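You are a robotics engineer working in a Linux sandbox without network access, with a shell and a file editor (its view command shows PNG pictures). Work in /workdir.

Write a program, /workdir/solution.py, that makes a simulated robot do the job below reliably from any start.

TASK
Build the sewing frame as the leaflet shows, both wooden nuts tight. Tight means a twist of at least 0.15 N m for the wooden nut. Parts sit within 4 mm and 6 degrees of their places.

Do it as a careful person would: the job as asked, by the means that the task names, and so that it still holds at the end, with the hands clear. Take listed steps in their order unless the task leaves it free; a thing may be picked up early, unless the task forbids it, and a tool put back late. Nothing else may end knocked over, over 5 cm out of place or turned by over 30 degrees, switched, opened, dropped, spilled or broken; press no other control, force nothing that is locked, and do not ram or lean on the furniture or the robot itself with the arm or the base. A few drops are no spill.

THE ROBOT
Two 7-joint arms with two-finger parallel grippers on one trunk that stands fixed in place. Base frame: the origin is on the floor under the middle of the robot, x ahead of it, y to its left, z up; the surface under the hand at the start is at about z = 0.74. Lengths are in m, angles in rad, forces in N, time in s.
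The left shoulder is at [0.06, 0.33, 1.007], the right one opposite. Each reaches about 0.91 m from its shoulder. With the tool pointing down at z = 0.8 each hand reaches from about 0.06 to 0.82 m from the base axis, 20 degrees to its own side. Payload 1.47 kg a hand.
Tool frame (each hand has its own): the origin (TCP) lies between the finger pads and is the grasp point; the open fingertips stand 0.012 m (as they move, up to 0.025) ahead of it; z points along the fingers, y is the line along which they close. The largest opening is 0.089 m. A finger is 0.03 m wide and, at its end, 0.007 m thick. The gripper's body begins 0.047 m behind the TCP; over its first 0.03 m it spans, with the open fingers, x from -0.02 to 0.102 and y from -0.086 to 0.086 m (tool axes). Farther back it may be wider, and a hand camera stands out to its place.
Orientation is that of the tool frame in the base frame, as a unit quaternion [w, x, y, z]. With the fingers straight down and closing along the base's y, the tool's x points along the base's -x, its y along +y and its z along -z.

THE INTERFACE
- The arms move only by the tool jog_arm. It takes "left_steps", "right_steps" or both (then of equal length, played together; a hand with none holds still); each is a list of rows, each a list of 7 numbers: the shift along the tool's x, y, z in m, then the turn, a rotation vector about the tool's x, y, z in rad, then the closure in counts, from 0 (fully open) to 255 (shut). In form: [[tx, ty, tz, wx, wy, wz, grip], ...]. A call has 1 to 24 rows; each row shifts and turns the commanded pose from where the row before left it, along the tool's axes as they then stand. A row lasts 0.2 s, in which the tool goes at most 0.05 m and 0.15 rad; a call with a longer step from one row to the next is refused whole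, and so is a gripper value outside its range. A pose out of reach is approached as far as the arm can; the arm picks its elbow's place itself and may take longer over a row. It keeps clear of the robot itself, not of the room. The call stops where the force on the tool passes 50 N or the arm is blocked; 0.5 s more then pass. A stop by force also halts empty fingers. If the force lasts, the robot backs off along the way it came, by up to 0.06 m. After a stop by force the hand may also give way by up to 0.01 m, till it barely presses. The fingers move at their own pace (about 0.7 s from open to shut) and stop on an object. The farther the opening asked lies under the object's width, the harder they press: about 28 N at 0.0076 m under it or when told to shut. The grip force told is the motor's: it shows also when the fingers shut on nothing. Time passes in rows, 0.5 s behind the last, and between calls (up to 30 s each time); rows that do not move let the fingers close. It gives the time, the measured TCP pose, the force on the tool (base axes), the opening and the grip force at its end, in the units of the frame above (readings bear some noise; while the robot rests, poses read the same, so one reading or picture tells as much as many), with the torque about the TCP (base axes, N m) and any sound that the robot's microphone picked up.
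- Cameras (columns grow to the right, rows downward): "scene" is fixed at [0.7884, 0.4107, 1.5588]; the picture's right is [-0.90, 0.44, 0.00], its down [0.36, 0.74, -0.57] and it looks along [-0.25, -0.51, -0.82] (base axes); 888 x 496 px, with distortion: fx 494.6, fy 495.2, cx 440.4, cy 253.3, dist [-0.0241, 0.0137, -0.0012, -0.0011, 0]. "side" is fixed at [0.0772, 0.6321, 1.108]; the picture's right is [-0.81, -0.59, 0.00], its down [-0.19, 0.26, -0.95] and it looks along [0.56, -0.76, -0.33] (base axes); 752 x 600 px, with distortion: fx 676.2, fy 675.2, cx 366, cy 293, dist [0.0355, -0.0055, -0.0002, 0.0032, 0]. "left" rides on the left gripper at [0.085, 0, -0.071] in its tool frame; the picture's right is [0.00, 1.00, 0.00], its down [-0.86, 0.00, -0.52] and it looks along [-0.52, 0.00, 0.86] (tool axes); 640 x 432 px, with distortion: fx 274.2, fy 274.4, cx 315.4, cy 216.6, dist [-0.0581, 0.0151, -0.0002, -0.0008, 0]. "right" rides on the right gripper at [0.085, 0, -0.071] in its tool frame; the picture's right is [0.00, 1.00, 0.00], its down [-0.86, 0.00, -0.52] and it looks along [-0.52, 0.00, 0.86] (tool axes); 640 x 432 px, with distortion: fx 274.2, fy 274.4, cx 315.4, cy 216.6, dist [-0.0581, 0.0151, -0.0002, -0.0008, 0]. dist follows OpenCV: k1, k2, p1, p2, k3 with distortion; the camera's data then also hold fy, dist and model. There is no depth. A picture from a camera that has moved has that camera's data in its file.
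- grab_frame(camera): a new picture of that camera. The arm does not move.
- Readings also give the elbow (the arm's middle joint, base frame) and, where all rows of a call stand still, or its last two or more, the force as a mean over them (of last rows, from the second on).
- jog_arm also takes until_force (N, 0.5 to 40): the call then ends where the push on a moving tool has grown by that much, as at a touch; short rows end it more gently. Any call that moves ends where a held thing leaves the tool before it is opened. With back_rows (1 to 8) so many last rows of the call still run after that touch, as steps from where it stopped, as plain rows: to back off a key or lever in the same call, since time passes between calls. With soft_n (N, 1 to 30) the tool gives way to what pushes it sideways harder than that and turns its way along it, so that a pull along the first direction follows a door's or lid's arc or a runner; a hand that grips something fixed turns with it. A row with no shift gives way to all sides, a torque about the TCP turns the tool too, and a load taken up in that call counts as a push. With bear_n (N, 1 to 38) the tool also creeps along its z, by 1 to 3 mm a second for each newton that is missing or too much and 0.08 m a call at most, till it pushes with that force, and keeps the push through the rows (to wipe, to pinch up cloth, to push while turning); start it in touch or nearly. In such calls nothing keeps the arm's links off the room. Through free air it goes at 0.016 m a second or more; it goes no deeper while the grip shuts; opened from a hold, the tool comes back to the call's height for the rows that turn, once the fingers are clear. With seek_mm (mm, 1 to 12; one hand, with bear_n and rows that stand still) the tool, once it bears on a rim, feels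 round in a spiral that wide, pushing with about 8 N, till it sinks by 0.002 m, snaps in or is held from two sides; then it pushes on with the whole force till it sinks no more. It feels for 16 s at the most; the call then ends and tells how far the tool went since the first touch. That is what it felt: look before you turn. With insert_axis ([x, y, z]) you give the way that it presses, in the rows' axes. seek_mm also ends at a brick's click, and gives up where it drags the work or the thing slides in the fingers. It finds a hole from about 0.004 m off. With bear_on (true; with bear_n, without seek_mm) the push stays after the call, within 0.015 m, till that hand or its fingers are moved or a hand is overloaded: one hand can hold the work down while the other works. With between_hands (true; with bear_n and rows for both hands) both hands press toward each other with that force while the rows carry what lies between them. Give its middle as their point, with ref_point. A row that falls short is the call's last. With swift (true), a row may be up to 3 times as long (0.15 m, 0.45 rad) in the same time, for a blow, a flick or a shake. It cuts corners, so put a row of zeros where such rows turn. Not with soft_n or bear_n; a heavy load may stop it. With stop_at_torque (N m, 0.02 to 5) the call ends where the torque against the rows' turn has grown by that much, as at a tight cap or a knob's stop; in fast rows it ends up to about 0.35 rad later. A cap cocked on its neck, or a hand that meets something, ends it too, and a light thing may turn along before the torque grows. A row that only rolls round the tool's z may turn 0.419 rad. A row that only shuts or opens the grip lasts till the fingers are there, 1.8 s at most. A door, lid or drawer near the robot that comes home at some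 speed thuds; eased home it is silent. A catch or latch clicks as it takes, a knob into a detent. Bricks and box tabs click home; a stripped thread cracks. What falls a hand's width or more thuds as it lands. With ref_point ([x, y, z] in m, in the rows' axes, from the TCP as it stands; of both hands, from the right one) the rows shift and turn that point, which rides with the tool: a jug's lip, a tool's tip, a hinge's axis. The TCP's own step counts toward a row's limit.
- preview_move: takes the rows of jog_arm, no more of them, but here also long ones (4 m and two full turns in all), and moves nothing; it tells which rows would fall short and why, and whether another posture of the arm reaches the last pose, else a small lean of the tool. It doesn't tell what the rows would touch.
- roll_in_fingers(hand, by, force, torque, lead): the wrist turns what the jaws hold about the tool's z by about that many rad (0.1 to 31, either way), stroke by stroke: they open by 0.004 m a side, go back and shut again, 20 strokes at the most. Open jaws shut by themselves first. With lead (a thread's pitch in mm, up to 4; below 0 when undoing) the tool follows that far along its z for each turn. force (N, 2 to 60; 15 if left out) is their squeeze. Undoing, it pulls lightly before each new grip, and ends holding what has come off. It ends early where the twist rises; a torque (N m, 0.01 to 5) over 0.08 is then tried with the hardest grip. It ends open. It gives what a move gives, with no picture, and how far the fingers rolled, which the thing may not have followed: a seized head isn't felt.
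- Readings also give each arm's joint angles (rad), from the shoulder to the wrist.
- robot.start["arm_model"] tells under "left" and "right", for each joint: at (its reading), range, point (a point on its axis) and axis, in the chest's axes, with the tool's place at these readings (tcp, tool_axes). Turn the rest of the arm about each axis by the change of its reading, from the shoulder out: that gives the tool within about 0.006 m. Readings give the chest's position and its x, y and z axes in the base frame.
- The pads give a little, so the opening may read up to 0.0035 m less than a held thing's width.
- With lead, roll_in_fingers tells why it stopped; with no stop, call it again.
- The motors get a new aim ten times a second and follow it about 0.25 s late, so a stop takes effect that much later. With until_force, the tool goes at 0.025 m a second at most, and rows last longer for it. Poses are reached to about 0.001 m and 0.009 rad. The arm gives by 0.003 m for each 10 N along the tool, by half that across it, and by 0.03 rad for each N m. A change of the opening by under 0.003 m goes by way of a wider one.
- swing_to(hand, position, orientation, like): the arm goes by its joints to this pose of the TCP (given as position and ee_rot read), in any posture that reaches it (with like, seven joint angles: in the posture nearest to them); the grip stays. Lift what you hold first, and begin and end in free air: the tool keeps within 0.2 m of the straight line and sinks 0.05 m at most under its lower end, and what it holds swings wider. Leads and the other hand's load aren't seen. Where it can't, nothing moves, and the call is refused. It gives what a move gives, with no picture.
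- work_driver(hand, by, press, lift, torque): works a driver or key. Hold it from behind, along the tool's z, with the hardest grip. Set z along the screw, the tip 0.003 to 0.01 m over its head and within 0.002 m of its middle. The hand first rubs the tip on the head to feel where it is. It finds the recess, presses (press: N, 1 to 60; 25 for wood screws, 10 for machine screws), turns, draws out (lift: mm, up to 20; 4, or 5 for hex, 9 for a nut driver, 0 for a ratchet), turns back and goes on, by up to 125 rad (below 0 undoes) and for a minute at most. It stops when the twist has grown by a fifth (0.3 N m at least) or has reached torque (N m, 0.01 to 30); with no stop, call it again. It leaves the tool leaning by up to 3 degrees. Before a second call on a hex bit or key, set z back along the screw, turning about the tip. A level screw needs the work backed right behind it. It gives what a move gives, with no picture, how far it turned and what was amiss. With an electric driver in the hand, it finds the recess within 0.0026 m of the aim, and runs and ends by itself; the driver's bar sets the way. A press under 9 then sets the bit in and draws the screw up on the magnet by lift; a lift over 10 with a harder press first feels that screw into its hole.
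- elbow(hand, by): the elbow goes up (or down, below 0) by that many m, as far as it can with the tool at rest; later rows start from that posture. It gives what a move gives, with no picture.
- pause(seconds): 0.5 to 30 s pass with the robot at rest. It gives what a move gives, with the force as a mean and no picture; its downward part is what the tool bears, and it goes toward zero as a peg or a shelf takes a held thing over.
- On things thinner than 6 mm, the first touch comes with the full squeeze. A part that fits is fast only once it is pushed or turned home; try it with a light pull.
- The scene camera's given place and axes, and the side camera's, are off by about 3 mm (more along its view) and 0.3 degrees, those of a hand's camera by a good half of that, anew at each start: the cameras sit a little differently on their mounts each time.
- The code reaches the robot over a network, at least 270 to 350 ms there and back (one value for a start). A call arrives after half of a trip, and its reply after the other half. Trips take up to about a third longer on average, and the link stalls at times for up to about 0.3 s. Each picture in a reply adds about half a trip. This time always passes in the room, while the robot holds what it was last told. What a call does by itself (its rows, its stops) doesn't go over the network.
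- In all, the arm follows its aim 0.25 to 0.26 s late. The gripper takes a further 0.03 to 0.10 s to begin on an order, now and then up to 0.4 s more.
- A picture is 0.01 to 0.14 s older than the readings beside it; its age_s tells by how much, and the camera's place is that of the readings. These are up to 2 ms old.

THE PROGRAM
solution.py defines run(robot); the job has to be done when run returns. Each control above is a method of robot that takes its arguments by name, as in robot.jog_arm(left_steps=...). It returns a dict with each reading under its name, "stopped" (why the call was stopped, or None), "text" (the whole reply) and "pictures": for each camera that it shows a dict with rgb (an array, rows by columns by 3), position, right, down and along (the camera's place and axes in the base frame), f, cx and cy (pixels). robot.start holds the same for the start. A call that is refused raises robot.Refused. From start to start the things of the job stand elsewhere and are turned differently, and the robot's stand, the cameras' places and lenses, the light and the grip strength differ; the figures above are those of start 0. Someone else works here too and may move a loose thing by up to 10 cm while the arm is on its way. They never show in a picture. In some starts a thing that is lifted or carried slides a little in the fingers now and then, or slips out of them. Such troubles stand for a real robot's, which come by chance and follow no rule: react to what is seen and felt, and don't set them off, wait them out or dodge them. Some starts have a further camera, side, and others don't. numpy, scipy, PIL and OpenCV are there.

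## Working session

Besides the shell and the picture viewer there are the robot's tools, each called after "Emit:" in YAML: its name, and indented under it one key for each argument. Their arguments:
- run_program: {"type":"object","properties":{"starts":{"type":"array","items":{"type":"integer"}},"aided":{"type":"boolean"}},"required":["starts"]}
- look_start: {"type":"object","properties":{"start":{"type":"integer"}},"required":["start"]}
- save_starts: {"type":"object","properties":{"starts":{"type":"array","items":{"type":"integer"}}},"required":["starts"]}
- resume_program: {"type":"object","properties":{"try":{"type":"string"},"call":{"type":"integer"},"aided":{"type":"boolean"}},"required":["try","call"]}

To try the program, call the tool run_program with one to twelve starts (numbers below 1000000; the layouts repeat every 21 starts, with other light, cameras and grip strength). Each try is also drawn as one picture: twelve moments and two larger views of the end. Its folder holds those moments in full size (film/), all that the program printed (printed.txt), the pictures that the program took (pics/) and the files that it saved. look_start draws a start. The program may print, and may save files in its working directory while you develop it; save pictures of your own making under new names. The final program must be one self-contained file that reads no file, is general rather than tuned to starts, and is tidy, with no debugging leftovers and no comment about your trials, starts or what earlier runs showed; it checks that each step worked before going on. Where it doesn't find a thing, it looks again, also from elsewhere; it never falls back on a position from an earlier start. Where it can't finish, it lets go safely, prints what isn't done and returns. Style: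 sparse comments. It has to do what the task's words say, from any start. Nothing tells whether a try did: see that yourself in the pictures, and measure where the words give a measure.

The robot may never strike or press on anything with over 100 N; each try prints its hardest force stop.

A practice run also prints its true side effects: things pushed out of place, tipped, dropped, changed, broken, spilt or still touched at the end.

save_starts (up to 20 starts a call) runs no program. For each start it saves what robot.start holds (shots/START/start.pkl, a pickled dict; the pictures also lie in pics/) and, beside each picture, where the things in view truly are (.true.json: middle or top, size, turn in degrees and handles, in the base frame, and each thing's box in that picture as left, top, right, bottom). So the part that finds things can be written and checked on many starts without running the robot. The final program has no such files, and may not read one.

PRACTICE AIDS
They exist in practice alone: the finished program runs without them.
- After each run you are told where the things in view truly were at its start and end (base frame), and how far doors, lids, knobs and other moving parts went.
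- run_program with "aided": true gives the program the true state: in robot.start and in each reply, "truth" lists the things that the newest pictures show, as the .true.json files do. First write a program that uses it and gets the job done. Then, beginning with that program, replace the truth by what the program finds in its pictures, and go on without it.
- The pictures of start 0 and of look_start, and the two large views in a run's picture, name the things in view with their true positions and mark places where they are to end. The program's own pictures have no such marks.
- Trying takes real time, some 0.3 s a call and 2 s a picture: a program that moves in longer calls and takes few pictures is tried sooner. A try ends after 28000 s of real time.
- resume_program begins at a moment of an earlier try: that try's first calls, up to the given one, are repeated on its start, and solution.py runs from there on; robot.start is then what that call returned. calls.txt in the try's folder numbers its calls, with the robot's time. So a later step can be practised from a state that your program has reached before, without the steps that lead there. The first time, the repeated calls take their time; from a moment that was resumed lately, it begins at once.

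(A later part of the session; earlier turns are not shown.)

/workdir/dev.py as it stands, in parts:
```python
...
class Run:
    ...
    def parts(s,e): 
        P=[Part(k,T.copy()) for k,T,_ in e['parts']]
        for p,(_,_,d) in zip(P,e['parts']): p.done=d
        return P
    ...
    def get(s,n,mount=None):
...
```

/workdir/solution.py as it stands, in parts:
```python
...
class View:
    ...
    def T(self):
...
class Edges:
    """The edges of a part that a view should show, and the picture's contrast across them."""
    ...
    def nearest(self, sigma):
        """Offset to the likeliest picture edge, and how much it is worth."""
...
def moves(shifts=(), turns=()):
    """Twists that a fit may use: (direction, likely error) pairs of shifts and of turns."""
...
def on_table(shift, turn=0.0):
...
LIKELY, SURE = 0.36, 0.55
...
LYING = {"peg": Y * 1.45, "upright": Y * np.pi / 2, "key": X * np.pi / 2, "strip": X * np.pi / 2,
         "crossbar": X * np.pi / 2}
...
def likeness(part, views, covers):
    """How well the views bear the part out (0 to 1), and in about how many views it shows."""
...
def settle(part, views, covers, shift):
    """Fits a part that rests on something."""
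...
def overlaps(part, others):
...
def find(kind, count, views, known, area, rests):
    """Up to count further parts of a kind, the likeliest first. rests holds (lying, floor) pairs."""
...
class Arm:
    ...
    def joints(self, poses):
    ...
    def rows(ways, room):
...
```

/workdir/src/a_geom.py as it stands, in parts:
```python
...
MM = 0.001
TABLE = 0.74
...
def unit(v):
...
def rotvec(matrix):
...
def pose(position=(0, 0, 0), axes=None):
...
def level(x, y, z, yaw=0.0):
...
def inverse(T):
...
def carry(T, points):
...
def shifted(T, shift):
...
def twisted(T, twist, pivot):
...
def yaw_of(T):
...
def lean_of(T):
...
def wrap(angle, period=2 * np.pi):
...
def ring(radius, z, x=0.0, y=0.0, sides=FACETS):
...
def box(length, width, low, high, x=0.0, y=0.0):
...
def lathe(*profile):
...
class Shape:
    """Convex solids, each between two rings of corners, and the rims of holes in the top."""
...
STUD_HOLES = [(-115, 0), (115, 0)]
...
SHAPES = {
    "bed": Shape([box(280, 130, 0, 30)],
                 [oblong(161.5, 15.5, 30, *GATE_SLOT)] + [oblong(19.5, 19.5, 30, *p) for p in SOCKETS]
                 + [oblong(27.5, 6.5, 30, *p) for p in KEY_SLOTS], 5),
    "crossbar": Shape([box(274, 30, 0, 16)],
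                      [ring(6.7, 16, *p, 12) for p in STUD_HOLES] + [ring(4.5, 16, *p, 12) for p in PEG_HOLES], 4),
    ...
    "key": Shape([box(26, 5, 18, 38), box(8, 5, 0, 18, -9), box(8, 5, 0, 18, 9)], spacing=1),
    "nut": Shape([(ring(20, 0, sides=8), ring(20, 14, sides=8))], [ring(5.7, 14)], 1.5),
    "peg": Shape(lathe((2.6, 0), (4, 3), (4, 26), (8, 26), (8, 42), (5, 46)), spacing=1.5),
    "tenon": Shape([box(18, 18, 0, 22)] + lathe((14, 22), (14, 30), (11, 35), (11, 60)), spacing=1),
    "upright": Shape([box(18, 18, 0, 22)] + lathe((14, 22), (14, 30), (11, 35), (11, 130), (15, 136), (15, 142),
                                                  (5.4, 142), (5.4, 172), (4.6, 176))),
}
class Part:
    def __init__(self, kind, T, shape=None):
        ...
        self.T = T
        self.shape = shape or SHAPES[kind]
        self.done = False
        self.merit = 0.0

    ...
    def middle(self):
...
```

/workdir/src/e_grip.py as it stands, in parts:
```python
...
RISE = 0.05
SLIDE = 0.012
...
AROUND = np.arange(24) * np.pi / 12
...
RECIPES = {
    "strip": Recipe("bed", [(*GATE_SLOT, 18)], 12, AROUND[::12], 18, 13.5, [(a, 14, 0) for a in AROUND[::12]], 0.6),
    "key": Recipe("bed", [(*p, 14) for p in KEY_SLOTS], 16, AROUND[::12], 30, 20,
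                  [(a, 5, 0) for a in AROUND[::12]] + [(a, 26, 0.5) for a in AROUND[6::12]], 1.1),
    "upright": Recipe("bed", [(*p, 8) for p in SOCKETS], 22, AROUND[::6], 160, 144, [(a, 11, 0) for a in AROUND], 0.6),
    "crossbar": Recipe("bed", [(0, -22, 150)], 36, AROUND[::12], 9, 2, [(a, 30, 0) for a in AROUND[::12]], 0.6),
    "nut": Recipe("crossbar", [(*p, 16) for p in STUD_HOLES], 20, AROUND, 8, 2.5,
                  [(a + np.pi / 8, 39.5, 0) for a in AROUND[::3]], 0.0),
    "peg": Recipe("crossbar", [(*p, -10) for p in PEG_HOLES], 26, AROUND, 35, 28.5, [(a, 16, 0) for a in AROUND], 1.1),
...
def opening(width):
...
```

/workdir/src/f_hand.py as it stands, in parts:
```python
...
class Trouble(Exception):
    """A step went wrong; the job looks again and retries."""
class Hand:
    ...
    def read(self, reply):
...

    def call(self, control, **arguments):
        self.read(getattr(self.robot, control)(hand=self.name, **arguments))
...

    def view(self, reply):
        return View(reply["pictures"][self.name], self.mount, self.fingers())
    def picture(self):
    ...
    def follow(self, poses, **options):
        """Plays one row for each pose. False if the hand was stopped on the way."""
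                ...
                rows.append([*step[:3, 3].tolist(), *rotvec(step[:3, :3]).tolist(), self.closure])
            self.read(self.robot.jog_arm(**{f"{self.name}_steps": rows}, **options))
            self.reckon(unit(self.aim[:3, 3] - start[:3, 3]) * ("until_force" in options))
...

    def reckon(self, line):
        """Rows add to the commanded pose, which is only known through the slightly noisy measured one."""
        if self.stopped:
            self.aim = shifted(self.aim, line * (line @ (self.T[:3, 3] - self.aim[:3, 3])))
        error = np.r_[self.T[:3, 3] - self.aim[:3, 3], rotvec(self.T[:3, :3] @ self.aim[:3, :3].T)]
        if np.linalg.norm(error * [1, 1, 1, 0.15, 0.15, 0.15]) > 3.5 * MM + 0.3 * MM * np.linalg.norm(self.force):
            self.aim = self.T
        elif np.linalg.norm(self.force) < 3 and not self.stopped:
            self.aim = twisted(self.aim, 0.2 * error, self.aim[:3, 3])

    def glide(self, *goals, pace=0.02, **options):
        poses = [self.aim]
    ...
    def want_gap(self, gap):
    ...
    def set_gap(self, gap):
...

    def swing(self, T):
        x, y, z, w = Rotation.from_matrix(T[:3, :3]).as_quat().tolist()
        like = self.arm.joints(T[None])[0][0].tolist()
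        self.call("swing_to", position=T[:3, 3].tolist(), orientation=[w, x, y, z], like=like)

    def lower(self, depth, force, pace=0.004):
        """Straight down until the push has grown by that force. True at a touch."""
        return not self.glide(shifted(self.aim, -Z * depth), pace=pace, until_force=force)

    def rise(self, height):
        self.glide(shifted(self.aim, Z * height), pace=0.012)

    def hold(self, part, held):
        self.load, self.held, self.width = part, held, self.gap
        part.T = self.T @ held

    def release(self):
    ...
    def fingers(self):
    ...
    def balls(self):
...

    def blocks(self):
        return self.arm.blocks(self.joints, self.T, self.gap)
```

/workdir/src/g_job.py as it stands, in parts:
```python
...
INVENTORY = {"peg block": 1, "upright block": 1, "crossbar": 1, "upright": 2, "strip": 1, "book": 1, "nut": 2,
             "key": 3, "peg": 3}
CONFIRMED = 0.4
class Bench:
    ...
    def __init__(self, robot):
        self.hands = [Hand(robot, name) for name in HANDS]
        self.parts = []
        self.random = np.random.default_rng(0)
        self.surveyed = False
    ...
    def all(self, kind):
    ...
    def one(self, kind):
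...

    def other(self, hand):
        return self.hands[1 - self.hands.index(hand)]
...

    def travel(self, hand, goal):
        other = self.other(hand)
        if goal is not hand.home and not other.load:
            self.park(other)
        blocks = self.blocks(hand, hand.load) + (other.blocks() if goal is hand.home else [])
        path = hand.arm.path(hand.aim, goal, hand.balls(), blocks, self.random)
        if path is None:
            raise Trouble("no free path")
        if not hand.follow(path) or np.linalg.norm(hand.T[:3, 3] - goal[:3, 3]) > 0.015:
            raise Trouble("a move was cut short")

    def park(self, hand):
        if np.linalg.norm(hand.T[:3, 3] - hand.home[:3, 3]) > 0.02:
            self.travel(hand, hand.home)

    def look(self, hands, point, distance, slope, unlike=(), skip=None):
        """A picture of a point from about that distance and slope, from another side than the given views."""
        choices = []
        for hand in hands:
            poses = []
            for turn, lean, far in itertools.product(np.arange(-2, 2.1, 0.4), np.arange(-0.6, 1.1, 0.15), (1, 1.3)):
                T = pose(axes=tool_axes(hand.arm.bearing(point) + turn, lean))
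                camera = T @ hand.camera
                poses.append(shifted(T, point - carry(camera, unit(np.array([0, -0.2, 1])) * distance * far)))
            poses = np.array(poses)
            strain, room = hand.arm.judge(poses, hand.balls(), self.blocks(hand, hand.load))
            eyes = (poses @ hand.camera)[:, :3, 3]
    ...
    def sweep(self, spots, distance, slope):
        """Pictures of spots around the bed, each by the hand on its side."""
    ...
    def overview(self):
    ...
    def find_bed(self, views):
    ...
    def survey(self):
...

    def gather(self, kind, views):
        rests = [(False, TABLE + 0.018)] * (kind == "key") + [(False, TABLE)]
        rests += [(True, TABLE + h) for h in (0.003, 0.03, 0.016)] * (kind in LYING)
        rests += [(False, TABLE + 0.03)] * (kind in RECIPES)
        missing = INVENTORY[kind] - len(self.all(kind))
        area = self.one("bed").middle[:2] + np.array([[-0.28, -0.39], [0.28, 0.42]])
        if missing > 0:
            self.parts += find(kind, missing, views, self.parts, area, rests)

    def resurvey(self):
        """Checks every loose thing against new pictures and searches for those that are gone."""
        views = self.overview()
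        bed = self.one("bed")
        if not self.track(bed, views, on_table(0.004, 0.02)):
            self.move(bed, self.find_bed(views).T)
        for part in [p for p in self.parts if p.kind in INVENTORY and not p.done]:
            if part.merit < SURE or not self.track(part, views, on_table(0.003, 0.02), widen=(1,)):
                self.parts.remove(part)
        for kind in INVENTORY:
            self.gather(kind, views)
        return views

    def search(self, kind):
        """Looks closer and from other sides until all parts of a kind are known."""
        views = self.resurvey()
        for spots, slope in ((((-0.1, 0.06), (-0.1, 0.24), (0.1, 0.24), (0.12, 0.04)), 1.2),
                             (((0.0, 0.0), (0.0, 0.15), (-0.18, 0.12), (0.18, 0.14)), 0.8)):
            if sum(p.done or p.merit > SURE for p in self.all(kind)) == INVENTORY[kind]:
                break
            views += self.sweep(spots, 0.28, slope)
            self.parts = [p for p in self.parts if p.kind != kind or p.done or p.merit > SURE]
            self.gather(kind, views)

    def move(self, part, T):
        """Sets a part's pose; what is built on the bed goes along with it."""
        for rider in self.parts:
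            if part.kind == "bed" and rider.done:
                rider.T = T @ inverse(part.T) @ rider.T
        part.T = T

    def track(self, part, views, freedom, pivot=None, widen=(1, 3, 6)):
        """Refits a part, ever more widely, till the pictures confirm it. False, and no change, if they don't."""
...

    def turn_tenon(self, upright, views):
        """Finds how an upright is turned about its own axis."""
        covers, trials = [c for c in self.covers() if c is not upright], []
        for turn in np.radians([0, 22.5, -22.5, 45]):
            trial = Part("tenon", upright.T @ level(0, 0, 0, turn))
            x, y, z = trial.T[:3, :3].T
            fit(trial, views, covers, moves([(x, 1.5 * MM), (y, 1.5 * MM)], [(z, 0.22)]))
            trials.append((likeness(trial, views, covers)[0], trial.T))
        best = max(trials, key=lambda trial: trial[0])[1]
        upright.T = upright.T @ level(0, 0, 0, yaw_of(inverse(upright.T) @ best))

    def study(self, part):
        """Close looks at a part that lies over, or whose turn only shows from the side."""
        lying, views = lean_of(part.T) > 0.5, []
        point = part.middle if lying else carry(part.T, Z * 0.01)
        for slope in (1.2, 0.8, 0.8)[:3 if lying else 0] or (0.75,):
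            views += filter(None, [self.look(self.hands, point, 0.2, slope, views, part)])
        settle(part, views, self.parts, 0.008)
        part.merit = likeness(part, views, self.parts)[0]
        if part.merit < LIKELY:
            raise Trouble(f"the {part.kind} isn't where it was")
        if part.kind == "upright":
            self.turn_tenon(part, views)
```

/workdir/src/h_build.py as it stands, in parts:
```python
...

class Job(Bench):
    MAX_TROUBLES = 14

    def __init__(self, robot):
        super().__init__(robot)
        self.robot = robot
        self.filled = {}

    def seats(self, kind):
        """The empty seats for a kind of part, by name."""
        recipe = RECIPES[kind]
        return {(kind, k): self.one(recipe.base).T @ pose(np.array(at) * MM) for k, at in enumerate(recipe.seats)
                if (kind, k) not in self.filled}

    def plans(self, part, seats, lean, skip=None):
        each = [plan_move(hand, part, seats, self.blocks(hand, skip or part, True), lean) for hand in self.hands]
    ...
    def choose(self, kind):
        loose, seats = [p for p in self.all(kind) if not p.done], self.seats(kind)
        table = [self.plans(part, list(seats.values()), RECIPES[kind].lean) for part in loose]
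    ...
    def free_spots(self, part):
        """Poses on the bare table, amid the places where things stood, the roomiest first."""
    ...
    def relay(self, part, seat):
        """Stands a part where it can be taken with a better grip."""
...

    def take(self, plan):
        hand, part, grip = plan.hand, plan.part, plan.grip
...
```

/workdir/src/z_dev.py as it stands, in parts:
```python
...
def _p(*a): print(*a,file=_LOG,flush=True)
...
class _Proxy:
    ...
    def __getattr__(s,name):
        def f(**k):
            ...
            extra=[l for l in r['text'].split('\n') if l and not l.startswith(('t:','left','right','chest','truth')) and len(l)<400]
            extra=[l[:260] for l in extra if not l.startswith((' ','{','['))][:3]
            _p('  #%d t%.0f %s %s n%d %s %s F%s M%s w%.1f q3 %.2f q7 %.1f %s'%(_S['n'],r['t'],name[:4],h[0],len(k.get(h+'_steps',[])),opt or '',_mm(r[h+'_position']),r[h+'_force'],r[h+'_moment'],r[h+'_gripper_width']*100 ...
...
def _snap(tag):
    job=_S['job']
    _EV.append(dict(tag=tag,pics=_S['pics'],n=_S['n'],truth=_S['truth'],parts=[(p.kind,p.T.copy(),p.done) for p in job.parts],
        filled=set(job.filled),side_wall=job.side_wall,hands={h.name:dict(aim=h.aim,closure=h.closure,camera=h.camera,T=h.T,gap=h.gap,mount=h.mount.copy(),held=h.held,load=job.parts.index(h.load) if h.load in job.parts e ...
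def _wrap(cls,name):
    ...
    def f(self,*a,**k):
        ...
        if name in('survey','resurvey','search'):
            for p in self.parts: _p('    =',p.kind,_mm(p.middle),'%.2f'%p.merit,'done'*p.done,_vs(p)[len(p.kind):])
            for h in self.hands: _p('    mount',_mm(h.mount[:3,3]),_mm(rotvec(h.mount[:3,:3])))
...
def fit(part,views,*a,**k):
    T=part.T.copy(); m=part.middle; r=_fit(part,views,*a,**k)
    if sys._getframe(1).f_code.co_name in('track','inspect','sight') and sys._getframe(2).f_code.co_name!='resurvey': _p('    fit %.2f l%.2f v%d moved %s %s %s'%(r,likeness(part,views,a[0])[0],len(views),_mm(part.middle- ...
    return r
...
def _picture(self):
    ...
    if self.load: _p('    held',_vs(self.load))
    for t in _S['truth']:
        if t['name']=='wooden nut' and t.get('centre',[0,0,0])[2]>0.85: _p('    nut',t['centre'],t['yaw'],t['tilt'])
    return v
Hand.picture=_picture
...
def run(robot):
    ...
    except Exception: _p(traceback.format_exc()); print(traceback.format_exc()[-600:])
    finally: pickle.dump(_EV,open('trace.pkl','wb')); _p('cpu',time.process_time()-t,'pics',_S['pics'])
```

View /workdir/v/a.png

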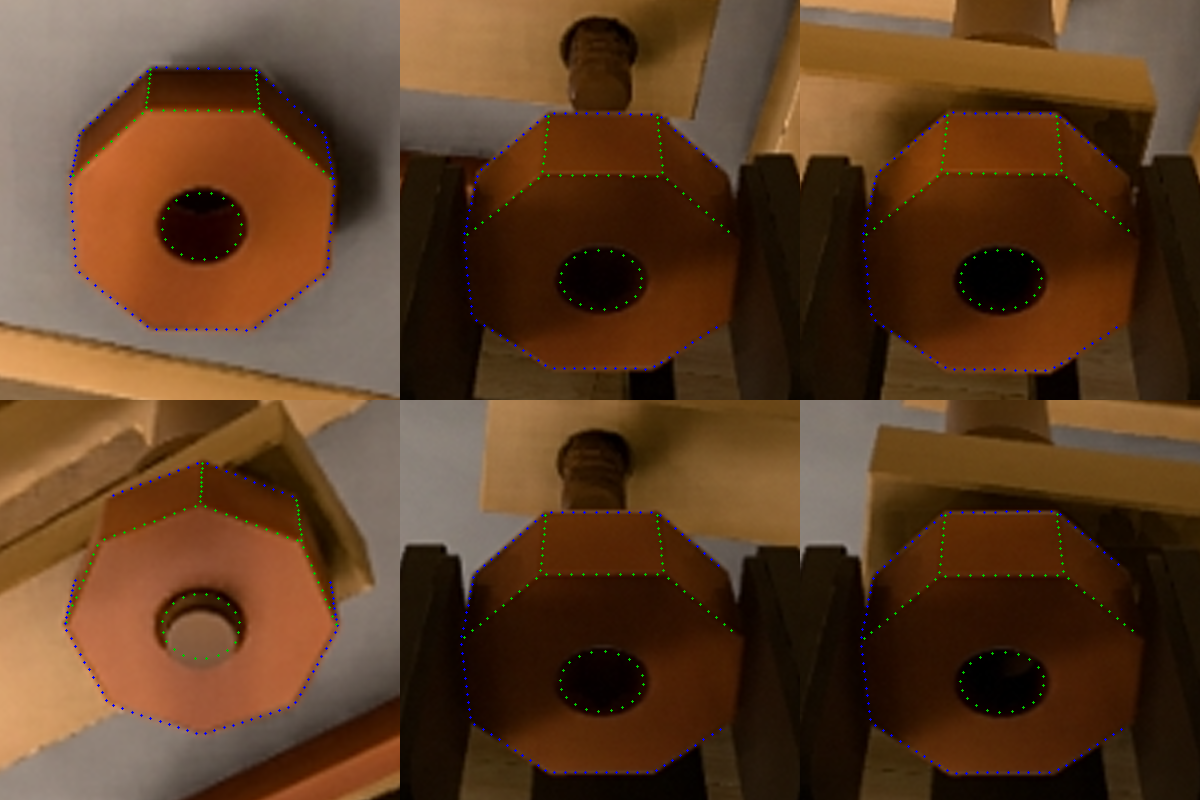

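```bash
cd /workdir && python - <<'E'
import re
def sub(p,a,b):
    s=open(p).read(); assert a in s,(p,a); open(p,'w').write(s.replace(a,b))
def between(p,a,b,new):
    s=open(p).read(); i=s.index(a); j=s.index(b,i) if b else len(s); open(p,'w').write(s[:i]+new+s[j:])
sub('src/a_geom.py','[ring(5.7, 14)], 1.5)','[ring(6.3, 14)], 1.5)')
sub('src/a_geom.py','''    "tenon": Shape([box(18, 18, 0, 22)] + lathe((14, 22), (14, 30), (11, 35), (11, 60)), spacing=1),
''','''    "tenon": Shape([box(17.3, 17.3, 1, 22)] + lathe((13.7, 22), (13.7, 30)), spacing=1),
    "stud": Shape(lathe((5.3, 0), (5.3, 15), (4.6, 18)), spacing=1),
''')
sub('src/a_geom.py','''Shape([box(18, 18, 0, 22)] + lathe((14, 22), (14, 30), (11, 35), (11, 130), (15, 136), (15, 142),
                                                  (5.4, 142), (5.4, 172), (4.6, 176))),''','''Shape([box(17.5, 17.5, 0, 22)] + lathe((13.8, 22), (13.8, 30), (10.8, 35), (10.8, 130), (14.8, 136),
                                                      (14.8, 142), (5.3, 142), (5.3, 173), (4.6, 176))),''')
sub('src/e_grip.py','''16) for p in STUD_HOLES], 20,''','''16) for p in STUD_HOLES], 18,''')
sub('src/e_grip.py','39.5, 0)','39, 0)')
between('src/f_hand.py','    def call(self','    def view(self','''    def send(self, control, **arguments):
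        try:
            self.read(getattr(self.robot, control)(**arguments))
        except self.robot.Refused as refusal:
            raise Trouble(f"{control} was refused ({refusal})") from None

''')
sub('src/f_hand.py','''self.read(self.robot.jog_arm(**{f"{self.name}_steps": rows}, **options))''','''self.send("jog_arm", **{f"{self.name}_steps": rows}, **options)''')
between('src/f_hand.py','    def reckon(self','    def glide','''    def reckon(self, line):
        """Rows add to the commanded pose, which a stop leaves somewhere on the line of the rows."""
        if self.stopped:
            self.aim = shifted(self.aim, line * (line @ (self.T[:3, 3] - self.aim[:3, 3])))
        error = np.r_[self.T[:3, 3] - self.aim[:3, 3], 0.15 * rotvec(self.T[:3, :3] @ self.aim[:3, :3].T)]
        if np.linalg.norm(error) > 5 * MM + 0.3 * MM * np.linalg.norm(self.force):
            self.aim = self.T

''')
between('src/f_hand.py','    def swing(self','    def lower','''    def swing(self, T):
        """Goes by the joints, into the posture that the paths are planned for."""
        x, y, z, w = Rotation.from_matrix(T[:3, :3]).as_quat().tolist()
        like = self.arm.joints(T[None])[0][0].tolist()
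        self.send("swing_to", hand=self.name, position=T[:3, 3].tolist(), orientation=[w, x, y, z], like=like)
        self.aim = T
        self.reckon(np.zeros(3))

    def roll(self, by, torque):
        """Turns a nut along its thread. True once the twist has reached that torque."""
        self.send("roll_in_fingers", hand=self.name, by=by, torque=torque, lead=np.copysign(2.0, by).item())
        self.aim = self.T
        return "rose to the torque" in self.text

''')
sub('src/f_hand.py','def lower(self, depth, force, pace=0.004):','def lower(self, depth, force, pace=0.0015):')
between('src/f_hand.py','    def blocks(self',None,'''    def blocks(self):
        """The room that the arm takes, and with a load also the room that it needs to lower it."""
        blocks = self.arm.blocks(self.joints, self.T, self.gap)
        return blocks + [(shifted(T, -Z * 0.06), half) for T, half in blocks[-3:] if self.load]

    @property
    def parked(self):
        return np.linalg.norm(self.T[:3, 3] - self.home[:3, 3]) < 0.02
''')
g='src/g_job.py'
between(g,'    def travel(self','    def look(self','''    def travel(self, hand, goal):
        other = self.other(hand)
        if goal is not hand.home and not other.load:
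            self.park(other)
        blocks = self.blocks(hand, hand.load) + (other.blocks() if goal is hand.home else [])
        path = hand.arm.path(hand.aim, goal, hand.balls(), blocks, self.random)
        if path is None:
            raise Trouble("no free path")
        self.straighten(hand)
        if not hand.follow(path) or np.linalg.norm(hand.T[:3, 3] - goal[:3, 3]) > 0.015:
            raise Trouble("a move was cut short")
        self.straighten(hand)

    def straighten(self, hand, drift=0.2):
        """The elbow wanders as the tool moves; a swing on the spot brings it back."""
        if abs(hand.joints[2]) >= drift and not hand.load:
            try:
                hand.swing(hand.aim)
            except Trouble:
                pass

    def park(self, hand):
        if not hand.parked:
            self.travel(hand, hand.home)

''')
between(g,'    def gather(self','    def move(self','''    def gather(self, kind, views):
        rests = [(False, TABLE + 0.018)] * (kind == "key") + [(False, TABLE)]
        rests += [(True, TABLE + h) for h in (0.003, 0.03, 0.016)] * (kind in LYING)
        rests += [(False, TABLE + 0.03)] * (kind in RECIPES)
        missing = INVENTORY[kind] - len(self.all(kind))
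        area = self.one("bed").middle[:2] + np.array([[-0.28, -0.39], [0.28, 0.42]])
        if missing > 0:
            ghosts = [ghost for ghost in self.ghosts if ghost.kind == kind]
            self.parts += [part for part in find(kind, missing, views, self.parts, area, rests)
                           if part.merit > SURE or not overlaps(part, ghosts)]

    def lose(self, part):
        """Forgets a part that a close look didn't find."""
        self.parts.remove(part)
        self.ghosts.append(part)
        raise Trouble(f"the {part.kind} isn't where it was")

    def resurvey(self):
        """Checks every loose thing against new pictures and searches for those that are gone."""
        views = self.overview()
        bed = self.one("bed")
        if not self.track(bed, views, on_table(0.004, 0.02)):
            self.move(bed, self.find_bed(views).T)
        for part in [p for p in self.parts if p.kind in INVENTORY and not p.seat]:
            if likeness(part, views, self.parts)[1] > 0.7:
                if part.merit < SURE or not self.track(part, views, on_table(0.003, 0.02), widen=(1,)):
                    self.parts.remove(part)
        for kind in INVENTORY:
            self.gather(kind, views)

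    def search(self, kind):
        """Looks closer and from other sides for a loose part."""
        views = []
        for spots, slope in ((((-0.1, 0.06), (-0.1, 0.24), (0.1, 0.24), (0.12, 0.04)), 1.2),
                             (((0.0, 0.0), (0.0, 0.15), (-0.18, 0.12), (0.18, 0.14)), 0.8)):
            views += self.sweep(spots, 0.28, slope)
            self.parts = [p for p in self.parts if p.kind != kind or p.seat or p.merit > SURE]
            self.gather(kind, views)
            if any(part.merit > SURE for part in self.loose(kind)):
                return

''')
sub(g,'''    def other(self, hand):''','''    def loose(self, kind):
        return [part for part in self.all(kind) if not part.seat]

    def other(self, hand):''')
sub(g,"        self.parts = []\n        self.random","        self.parts, self.ghosts = [], []\n        self.random")
sub(g,"rider.done","rider.seat")
sub('src/a_geom.py',"self.done = False","self.seat = None")
between(g,'    def turn_tenon(self',None,'''    def turn_tenon(self, upright, views):
        """Finds how an upright is turned about its own axis."""
        covers, trials = [c for c in self.covers() if c is not upright], []
        for turn in AROUND[:6]:
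            trial = Part("tenon", upright.T @ level(0, 0, 0, turn))
            x, y, z = trial.T[:3, :3].T
            fit(trial, views, covers, moves([(x, 2 * MM), (y, 2 * MM)], [(z, 0.14)]))
            tally = np.array([0.0, 10.0])
            for view in views:
                edges = Edges(view, trial, covers, 3)
                offset, worth = edges.nearest(1.5)
                weight = edges.weight * ((edges.points - trial.T[:3, 3]) @ z < 21.5 * MM)
                tally += weight @ (worth * np.exp(-(offset / 0.8) ** 2)), weight.sum()
            trials.append((tally[0] / tally[1], yaw_of(inverse(upright.T) @ trial.T)))
        merit, turn = max(trials)
        if merit > 0.3:
            upright.T = upright.T @ level(0, 0, 0, wrap(turn, np.pi / 2))

    def study(self, part):
        """Close looks at a part that lies over, or whose turn only shows from the side."""
        lying, views = lean_of(part.T) > 0.5, []
        point = part.middle if lying else carry(part.T, Z * 0.01)
        for slope in (1.2, 0.8, 0.8) if lying else (0.7,):
            views += filter(None, [self.look(self.hands, point, 0.2, slope, views, part)])
        settle(part, views, self.parts, 0.008)
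        if likeness(part, views, self.parts)[0] < LIKELY:
            self.lose(part)
        if part.kind == "upright":
            self.turn_tenon(part, views)
''')
h='src/h_build.py'
between(h,'class Job(Bench)','    def plans(self','''class Job(Bench):
    MAX_STEPS = 36
    TORQUE = 0.28

    def seats(self, kind):
        """The empty seats for a kind of part, by number."""
        recipe, taken = RECIPES[kind], [part.seat for part in self.all(kind)]
        return {k: self.one(recipe.base).T @ pose(np.array(at) * MM) for k, at in enumerate(recipe.seats, 1)
                if k not in taken}

    def missing(self, kind):
        return INVENTORY[kind] - len(self.all(kind)) + len(self.loose(kind))

''')
sub(h,'[p for p in self.all(kind) if not p.done], self.seats(kind)','self.loose(kind), self.seats(kind)')
between(h,'    def take(self',None,'''    def reach(self, plan):
        """Puts the open fingers around a part."""
        hand, part, grip = plan.hand, plan.part, plan.grip
        hand.want_gap(opening(grip.width))
        self.travel(hand, shifted(part.T @ grip.T, Z * RISE))
        self.straighten(hand, 0)
        spins = part.kind in ("peg", "upright") and lean_of(part.T) < 0.5
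        if not self.track(part, [hand.picture()], on_table(0.006, 0 if spins else 0.08), widen=(1, 2)):
            self.lose(part)
        hand.glide(shifted(part.T @ grip.T, Z * 0.035))
        if hand.lower(0.035, 5, 0.003):
            raise Trouble(f"something is in the way of the {part.kind}")

    def take(self, plan):
        hand, part, grip = plan.hand, plan.part, plan.grip
        self.reach(plan)
        hand.set_gap(0)
        if abs(hand.gap - grip.width) > 3 * MM:
            raise Trouble(f"the fingers missed the {part.kind}")
        held = inverse(hand.T) @ part.T
        centre = carry(held, Z * RECIPES[part.kind].pinch * MM)
        turn = np.cross(held[:3, :3] @ grip.T[:3, 1], Y)
        hand.hold(part, twisted(held, np.r_[-centre[1] * Y, turn], centre))
        hand.rise(RISE)

    def side_view(self, hand, base, own):
        """The other hand's picture of a load, shifted to agree with what is known of the base."""
        other, part = self.other(hand), hand.load
        view = self.look([other], carry(part.T, Z * 0.005), 0.22, 0.5, [own], part) if other.parked else other.picture()
        if view and base:
            twin, covers = Part(base.kind, base.T), [c for c in self.covers() if c is not base]
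            if fit(twin, [view], covers, moves([(axis, 2.5 * MM) for axis in view.T[:3, :2].T])) > CONFIRMED:
                view.given = base.T @ inverse(twin.T) @ view.given
        return view

    def sight(self, hand, base, helped):
        """Measures the base, and how the load sits in the fingers."""
        part, views = hand.load, [hand.picture()]
        if base and not self.track(base, views, on_table(0.004, 0.02)):
            raise Trouble(f"the {base.kind} isn't where it was")
        if helped:
            views += filter(None, [self.side_view(hand, base, views[0])])
        x, y = hand.T[:3, 0], hand.T[:3, 1]
        freedom = np.vstack([moves([(Z, SLIDE)], [(y, 0.05)]), moves([(y, 1.5 * MM)])])
        if len(views) > 1:
            freedom = np.vstack([freedom, moves([(unit(np.cross(y, Z)), 1.5 * MM)], [(x, 0.01)])])
        elif part.kind == "upright":
            freedom = freedom[::2]
        self.track(part, views, freedom, carry(part.T, Z * RECIPES[part.kind].pinch * MM), (1, 2.5))
        if part.kind == "upright" and len(views) > 1:
            self.turn_tenon(part, views[1:])
        hand.held = inverse(hand.T) @ part.T
        return views[0]

    def set_down(self, hand, spot):
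        part = hand.load
        self.travel(hand, shifted(spot @ inverse(hand.held), Z * 0.034))
        self.sight(hand, None, part.kind in ("upright", "peg", "key"))
        hand.glide(shifted(spot @ inverse(hand.held), Z * 0.01))
        hand.lower(0.03, 3)
        hand.release()
        part.T = level(*part.T[:2, 3], TABLE, yaw_of(part.T))
        hand.rise(RISE)

    def put(self, plan):
        hand, part, recipe = plan.hand, plan.part, RECIPES[plan.part.kind]
        base, depth = self.one(recipe.base), recipe.depth * MM
        place = inverse(base.T) @ plan.seat
        self.travel(hand, shifted(plan.seat @ inverse(hand.held), Z * (depth + 0.034)))
        for attempt in range(5):
            helped = part.kind == "upright" or attempt > 0
            view = self.sight(hand, base, helped)
            seat = min((base.T @ place @ level(0, 0, 0, a) for a in recipe.turns),
                       key=lambda T: abs(yaw_of(inverse(T) @ part.T)))
            if part.kind == "nut":
                stud = Part("stud", seat)
                fit(stud, [view], self.covers(), on_table(MM))
                seat = stud.T
            hand.glide(shifted(seat @ inverse(hand.held), Z * (depth + 0.012)))
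            if self.insert(hand, base, seat[2, 3], helped):
                break
            hand.rise(seat[2, 3] + depth + 0.034 - part.T[2, 3])
        else:
            raise Trouble(f"the {part.kind} won't go in")
        if part.kind == "nut":
            self.screw(hand, part, seat)
        else:
            hand.release()
            part.T = base.T @ inverse(base.T) @ seat
        hand.rise(RISE)
        watchers = [h for h in self.hands if not h.parked]
        if not self.inspect(part, [h.picture() for h in watchers]):
            self.lose(part)

    def insert(self, hand, base, floor, helped):
        """Lowers the load into its hole, or onto its stud. False if it stays on the rim."""
        part = hand.load
        rim = floor + (RECIPES[part.kind].depth - 4) * MM
        hand.lower(part.T[2, 3] - floor + 0.008, 5)
        self.sight(hand, base, helped)
        if part.T[2, 3] > rim:
            hand.feel_in()
            self.sight(hand, base, helped)
        if part.T[2, 3] > rim:
            return False
        if part.kind != "nut":
            hand.lower(part.T[2, 3] - floor + 0.008, 10)
        return True

    def screw(self, hand, nut, seat):
        """Runs a nut down its stud, from between the fingers, and tightens it."""
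        hand.load, grip = None, inverse(nut.T) @ hand.T
        for _ in range(6):
            tight = hand.roll(13, self.TORQUE)
            view = hand.picture()
            if not self.find_on_stud(nut, view):
                self.lose(nut)
            if tight and nut.T[2, 3] < seat[2, 3] + 3 * MM:
                nut.T = level(*seat[:3, 3], yaw_of(nut.T))
                return
            if tight:
                hand.roll(-3, self.TORQUE)
            hand.glide(pose(np.r_[nut.T[:2, 3], nut.T[2, 3] + grip[2, 3] + MM], hand.aim[:3, :3]))
        raise Trouble("a nut won't tighten")

    def find_on_stud(self, nut, view):
        trials, covers = [], [c for c in self.parts if c is not nut]
        for turn in AROUND[:3]:
            trials.append(Part("nut", nut.T @ level(0, 0, 0, turn)))
            freedom = moves([(Z, 0.008), (view.T[:3, 0], 0.003)], [(Z, 0.14)])
            fit(trials[-1], [view], covers, np.vstack([freedom, moves([(unit(np.cross(view.T[:3, 0], Z)), 0.002)])]))
            trials[-1].merit = likeness(trials[-1], [view], covers)[0]
        best = max(trials, key=lambda trial: trial.merit)
        if best.merit > LIKELY:
            nut.T = best.T
        return best.merit > LIKELY

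    def inspect(self, part, views):
        """Whether a part sits at its believed pose, at the right height."""
        trial, covers = Part(part.kind, part.T), [c for c in self.covers() if c is not part]
        fit(trial, views, covers, moves([(Z, 0.006), (views[0].T[:3, 0], 1.5 * MM)]))
        return likeness(trial, views, covers)[0] > LIKELY and trial.T[2, 3] - part.T[2, 3] < 3.5 * MM

    def fit_next(self, kind):
        if not any(part.merit > SURE for part in self.loose(kind)):
            self.search(kind)
        if not self.loose(kind):
            raise Trouble(f"a {kind} wasn't found")
        part, number = self.choose(kind)
        if kind == "upright" or lean_of(part.T) > 0.5:
            self.study(part)
        seat = self.seats(kind)[number]
        plan = self.plans(part, [seat], RECIPES[kind].lean)[0]
        if plan is None:
            self.relay(part, seat)
        else:
            self.take(plan)
            self.put(plan)
            part.seat = number

    def let_go(self, hand):
        """Frees a hand after trouble and lifts it clear."""
        part = hand.load
        if part and hand.gap > hand.width - 3 * MM:
            for spot in self.free_spots(part)[:4]:
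                try:
                    return self.set_down(hand, spot)
                except Trouble:
                    if hand.gap < hand.width - 3 * MM:
                        break
            else:
                hand.lower(0.25, 4, 0.005)
        if part:
            self.parts.remove(part)
        if hand.closure == 255:
            hand.release()
        if hand.T[2, 3] < 1.0:
            hand.rise(RISE)

    def build(self):
        for hand in self.hands:
            hand.swing(shifted(hand.home, Z * 0.015))
        self.survey()
        upset = False
        for _ in range(self.MAX_STEPS):
            try:
                if upset:
                    self.resurvey()
                    upset = False
                kind = next((kind for kind in RECIPES if self.missing(kind)), None)
                if kind is None:
                    break
                self.fit_next(kind)
            except Trouble as trouble:
                print(f"Retrying: {trouble}.")
                upset = True
                for hand in sorted(self.hands, key=lambda hand: hand.load is not None):
                    self.let_go(hand)
        for hand in self.hands:
            self.park(hand)


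def run(robot):
    Job(robot).build()
''')
sub('src/f_hand.py','''    def rise(self''','''    def feel_in(self):
        """Feels round on a rim for the hole."""
        self.follow([self.aim] * 2, bear_n=10, seek_mm=4, insert_axis=(-self.aim[2, :3]).tolist())
        self.aim = self.T

    def rise(self''')
z='src/z_dev.py'
sub(z,"p.T.copy(),p.done)","p.T.copy(),p.seat)")
sub(z,"filled=set(job.filled),","")
sub(z,"'done'*p.done","'done'*bool(p.seat)")
sub(z,"in('track','inspect','sight')","in('track','inspect','side_view','put','find_on_stud')")
sub(z,"""    for t in _S['truth']:
        if t['name']=='wooden nut' and t.get('centre',[0,0,0])[2]>0.85: _p('    nut',t['centre'],t['yaw'],t['tilt'])
""","")
sub(z,"if not l.startswith((' ','{','['))][:3]","if not l.startswith((' ','{','[','stops so far'))][:4]")
sub(z,"""    finally: pickle.dump""","""    finally: _verdict(); pickle.dump""")
open(z,'a').write('''
def _verdict():
    try:
        job=_S['job']; truth=[]
        for cam in ('scene','left','right'):
            truth+=[t for t in job.hands[0].robot.r.grab_frame(camera=cam).get('truth') or [] if 'size' in t]
        for e in _EV[::-1][:12]: truth+=[t for t in e['truth'] if t['name'] in('sewing key','gate strip') and t['centre'][2]<0.7745 and t['centre'][2]>0.765]
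        if not truth: return
        b=[t for t in truth if t['name']=='frame bed'][0]; B=level(*b['centre'][:2],TABLE,np.radians(b['yaw'])); out=[]
        bed=job.one('bed').T
        if np.linalg.norm(bed[:2,3]-B[:2,3])<0.002 and abs(wrap(yaw_of(bed)-yaw_of(B)))<0.012: B=level(*B[:3,3],yaw_of(bed))
        for k,r in RECIPES.items():
            for at in r.seats:
                p=carry(B,(np.array(at)+([0,-22,150] if r.base=='crossbar' else 0))*MM+SHAPES[k].middle)
                c=[t for t in truth if _NAMES.get(t['name'],t['name'])==k]
                t=min(c,key=lambda t:np.linalg.norm(t['centre']-p)) if c else None
                out.append((k,1000*np.linalg.norm(t['centre']-p),t['tilt']) if t else (k,999,0))
        bad=[o for o in out if o[1]>3.5 or 5<o[2]<175 or (o[2]>5 and o[0] in('key','peg','upright'))]
        s='VERDICT %s worst %.1f %s'%('BAD' if bad else 'ok',max(o[1] for o in out),[(k,round(d),t) for k,d,t in bad]); print(s); _p(s)
    except Exception: _p(traceback.format_exc())
''')
E
sed -i 's/p.done=d/p.seat=d/; s/p.done=d/p.seat=d/' dev.py; sed -i 's/q\.done/q.seat/' t12.py
./mk.sh && cat >> solution.py <<'E'
_ins=Job.insert
def _insert(self,hand,base,floor,helped):
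    if not getattr(hand.load,'tested',0):
        hand.load.tested=1; a=self.random.uniform(0,6.3); d=np.array([np.cos(a),np.sin(a),0])*0.003; _p('OFFSET',_mm(d)); hand.glide(shifted(hand.aim,d))
    return _ins(self,hand,base,floor,helped)
Job.insert=_insert
E
```

```text
(no output)
```

Emit:
run_program:
  starts: [7,14]
  aided: true

```text
start 7: the program ran to its end; ended at 2650 s after 1020 calls; force stops 0; side effects: none; picture: runs/014_start7/film.png
truly, at the start (base frame, m): frame bed middle [0.635, -0.078, 0.755], turned -91.0 degrees; upright middle [0.744, 0.066, 0.828], turned -136.0 degrees; upright middle [0.684, 0.219, 0.828], turned -142.0 degrees; crossbar middle [0.495, -0.124, 0.748], turned -90.0 degrees; gate strip middle [0.421, 0.005, 0.751], turned -99.0 degrees; sewing key middle [0.461, -0.307, 0.777], turned -89.0 degrees; cord peg middle [0.539, -0.044, 0.763], turned 96.0 degrees; sewing key middle [0.505, -0.306, 0.777], turned -89.0 degrees; cord peg middle [0.729, -0.197, 0.763], turned -112.0 degrees; sewing key middle [0.549, -0.305, 0.777], turned -89.0 degrees; cord peg middle [0.491, -0.364, 0.763], turned 163.0 degrees; wooden nut middle [0.437, 0.146, 0.747], turned -97.0 degrees; wooden nut middle [0.512, 0.059, 0.747], turned -83.0 degrees; peg block middle [0.571, -0.305, 0.757], turned -89.0 degrees; upright block middle [0.645, 0.135, 0.755], turned -90.0 degrees; miniature book middle [0.585, 0.265, 0.749], turned -87.0 degrees
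truly, at the end (base frame, m): frame bed middle [0.635, -0.078, 0.755], turned -91.0 degrees; upright middle [0.744, 0.066, 0.828], turned -136.0 degrees; upright middle [0.684, 0.219, 0.828], turned -142.0 degrees; crossbar middle [0.495, -0.124, 0.748], turned -90.0 degrees; gate strip middle [0.589, -0.08, 0.775], turned -91.0 degrees; sewing key middle [0.461, -0.307, 0.777], turned -89.0 degrees; cord peg middle [0.539, -0.044, 0.763], turned 96.0 degrees; sewing key middle [0.505, -0.306, 0.777], turned -89.0 degrees; cord peg middle [0.729, -0.197, 0.763], turned -112.0 degrees; sewing key middle [0.549, -0.305, 0.777], turned -89.0 degrees; cord peg middle [0.491, -0.364, 0.763], turned 163.0 degrees; wooden nut middle [0.437, 0.146, 0.747], turned -97.0 degrees; wooden nut middle [0.512, 0.059, 0.747], turned -83.0 degrees; brown mailer right front ear middle [0.456, 0.443, 0.741], turned to -0.0 degrees (shut 90.0, open 0.0); peg block middle [0.571, -0.305, 0.757], turned -89.0 degrees; brown mailer right outer wall middle [0.535, 0.432, 0.741], turned to -0.0 degrees (shut 90.0, open 0.0)
truly, parts that move: brown mailer right front ear turns from 90 (shut) to 0 (open) degrees: -0 at the start, -0 to -0 on the way, -0 at the end; brown mailer right inner wall turns from 90 (shut) to 0 (open) degrees: -0 at the start, -0 to -0 on the way, -0 at the end; brown mailer right wall top turns from 90 (shut) to 0 (open) degrees: -0 at the start, -0 to -0 on the way, -0 at the end; brown mailer right outer wall turns from 90 (shut) to 0 (open) degrees: -0 at the start, -0 to -0 on the way, -0 at the end
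Retrying: the strip isn't where it was.
Retrying: the strip isn't where it was.
Retrying: the strip isn't where it was.
Retrying: the strip isn't where it was.
Retrying: the strip isn't where it was.
Retrying: the strip isn't where it was.
Retrying: the strip isn't where it was.
Retrying: the strip isn't where it was.
Retrying: no hand can take the strip.
Retrying: no hand can take the strip.
Retrying: the strip isn't where it was.
Retrying: the strip isn't where it was.
Retrying: the strip isn't where it was.
Retrying: the strip isn't where it was.
Retrying: the strip isn't where it was.
Retrying: the strip isn't where it was.
Retrying: the strip isn't where it was.
Retrying: the strip isn't where it was.
Retrying: the strip isn't where it was.
Retrying: the strip isn't where it was.
Retrying: the strip isn't where it was.
Retrying: the strip isn't where it was.
Retrying: no hand can take the strip.
Retrying: the strip isn't where it was.
Retrying: the strip isn't where it was.
Retrying: the strip isn't where it was.
Retrying: the strip isn't where it was.
Retrying: no hand can take the strip.
Retrying: the strip isn't where it was.
Retrying: the strip isn't where it was.
Retrying: the strip isn't where it was.
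Retrying: the strip isn't where it was.
Retrying: no hand can take the strip.
Retrying: no hand can take the strip.
Retrying: no hand can take the strip.
Retrying: the strip isn't where it was.
VERDICT BAD worst 316.9 [('strip', 7, 4), ('key', 293, 0), ('key', 240, 0), ('key', 188, 0), ('upright', 132, 0), ('upright', 291, 0), ('crossbar', 196, 0), ('nut', 197, 0), ('nut', 317, 0), ('peg', 160, 0), ('peg', 162, 0), ('peg', 181, 0)]

start 14: the program ran to its end; ended at 2736 s after 1082 calls; force stops 0; side effects: none; picture: runs/014_start14/film.png
truly, at the start (base frame, m): frame bed middle [0.655, -0.011, 0.755], turned -90.0 degrees; upright middle [0.784, 0.049, 0.828], turned -159.0 degrees; upright middle [0.796, 0.12, 0.828], turned 28.0 degrees; crossbar middle [0.532, 0.031, 0.748], turned 89.0 degrees; gate strip middle [0.476, -0.043, 0.751], turned -85.0 degrees; sewing key middle [0.525, -0.24, 0.777], turned -90.0 degrees; cord peg middle [0.495, -0.161, 0.763], turned 37.0 degrees; sewing key middle [0.569, -0.24, 0.777], turned -90.0 degrees; cord peg middle [0.666, -0.302, 0.763], turned 94.0 degrees; sewing key middle [0.613, -0.24, 0.777], turned -90.0 degrees; cord peg middle [0.596, -0.307, 0.763], turned -111.0 degrees; wooden nut middle [0.512, 0.272, 0.747], turned -115.0 degrees; wooden nut middle [0.476, 0.087, 0.747], turned 0.0 degrees; miniature book middle [0.635, 0.315, 0.749], turned -87.0 degrees; upright block middle [0.695, 0.185, 0.755], turned -90.0 degrees; brown mailer right inner wall middle [0.585, 0.419, 0.741], turned to -0.0 degrees (shut 90.0, open 0.0)
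truly, at the end (base frame, m): frame bed middle [0.65, -0.024, 0.755], turned -90.0 degrees; upright middle [0.784, 0.049, 0.828], turned -159.0 degrees; upright middle [0.796, 0.12, 0.828], turned 28.0 degrees; crossbar middle [0.532, 0.031, 0.748], turned 89.0 degrees; gate strip middle [0.605, -0.025, 0.769], turned -90.0 degrees; sewing key middle [0.525, -0.24, 0.777], turned -90.0 degrees; cord peg middle [0.495, -0.161, 0.763], turned 37.0 degrees; sewing key middle [0.569, -0.24, 0.777], turned -90.0 degrees; cord peg middle [0.666, -0.302, 0.763], turned 94.0 degrees; sewing key middle [0.613, -0.24, 0.777], turned -90.0 degrees; cord peg middle [0.596, -0.307, 0.763], turned -111.0 degrees; wooden nut middle [0.512, 0.272, 0.747], turned -115.0 degrees; wooden nut middle [0.476, 0.087, 0.747], turned 0.0 degrees; endpaper sheet middle [0.06, -0.615, 1.06]; brown mailer right front ear middle [0.506, 0.492, 0.741], turned to -0.0 degrees (shut 90.0, open 0.0); cover of the sketches book middle [0.358, -0.615, 0.771], turned to -0.0 degrees (shut 0.0, open 178.0)
truly, parts that move: brown mailer right inner wall turns from 90 (shut) to 0 (open) degrees: -0 at the start, -0 to -0 on the way, -0 at the end; brown mailer right front ear turns from 90 (shut) to 0 (open) degrees: -0 at the start, -0 to -0 on the way, -0 at the end; cover of the sketches book turns from 0 (shut) to 178 (open) degrees: -0 at the start, -0 to -0 on the way, -0 at the end
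Retrying: the strip isn't where it was.
Retrying: no hand can take the strip.
Retrying: no hand can take the strip.
Retrying: no hand can take the strip.
Retrying: no hand can take the strip.
Retrying: no hand can take the strip.
Retrying: no hand can take the strip.
Retrying: no hand can take the strip.
Retrying: no hand can take the strip.
Retrying: no hand can take the strip.
Retrying: no hand can take the strip.
Retrying: no hand can take the strip.
Retrying: no hand can take the strip.
Retrying: no hand can take the strip.
Retrying: no hand can take the strip.
Retrying: no hand can take the strip.
Retrying: no hand can take the strip.
Retrying: no hand can take the strip.
Retrying: no hand can take the strip.
Retrying: no hand can take the strip.
Retrying: no hand can take the strip.
Retrying: no hand can take the strip.
Retrying: no hand can take the strip.
Retrying: no hand can take the strip.
Retrying: no hand can take the strip.
Retrying: no hand can take the strip.
Retrying: no hand can take the strip.
Retrying: no hand can take the strip.
Retrying: no hand can take the strip.
Retrying: no hand can take the strip.
Retrying: no hand can take the strip.
Retrying: no hand can take the strip.
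Retrying: no hand can take the strip.
Retrying: no hand can take the strip.
Retrying: no hand can take the strip.
Retrying: no hand can take the strip.
VERDICT BAD worst 318.5 [('key', 272, 0), ('key', 218, 0), ('key', 163, 0), ('upright', 161, 0), ('upright', 245, 0), ('crossbar', 186, 0), ('nut', 226, 0), ('nut', 318, 0), ('peg', 273, 0), ('peg', 237, 0), ('peg', 210, 0)]
```

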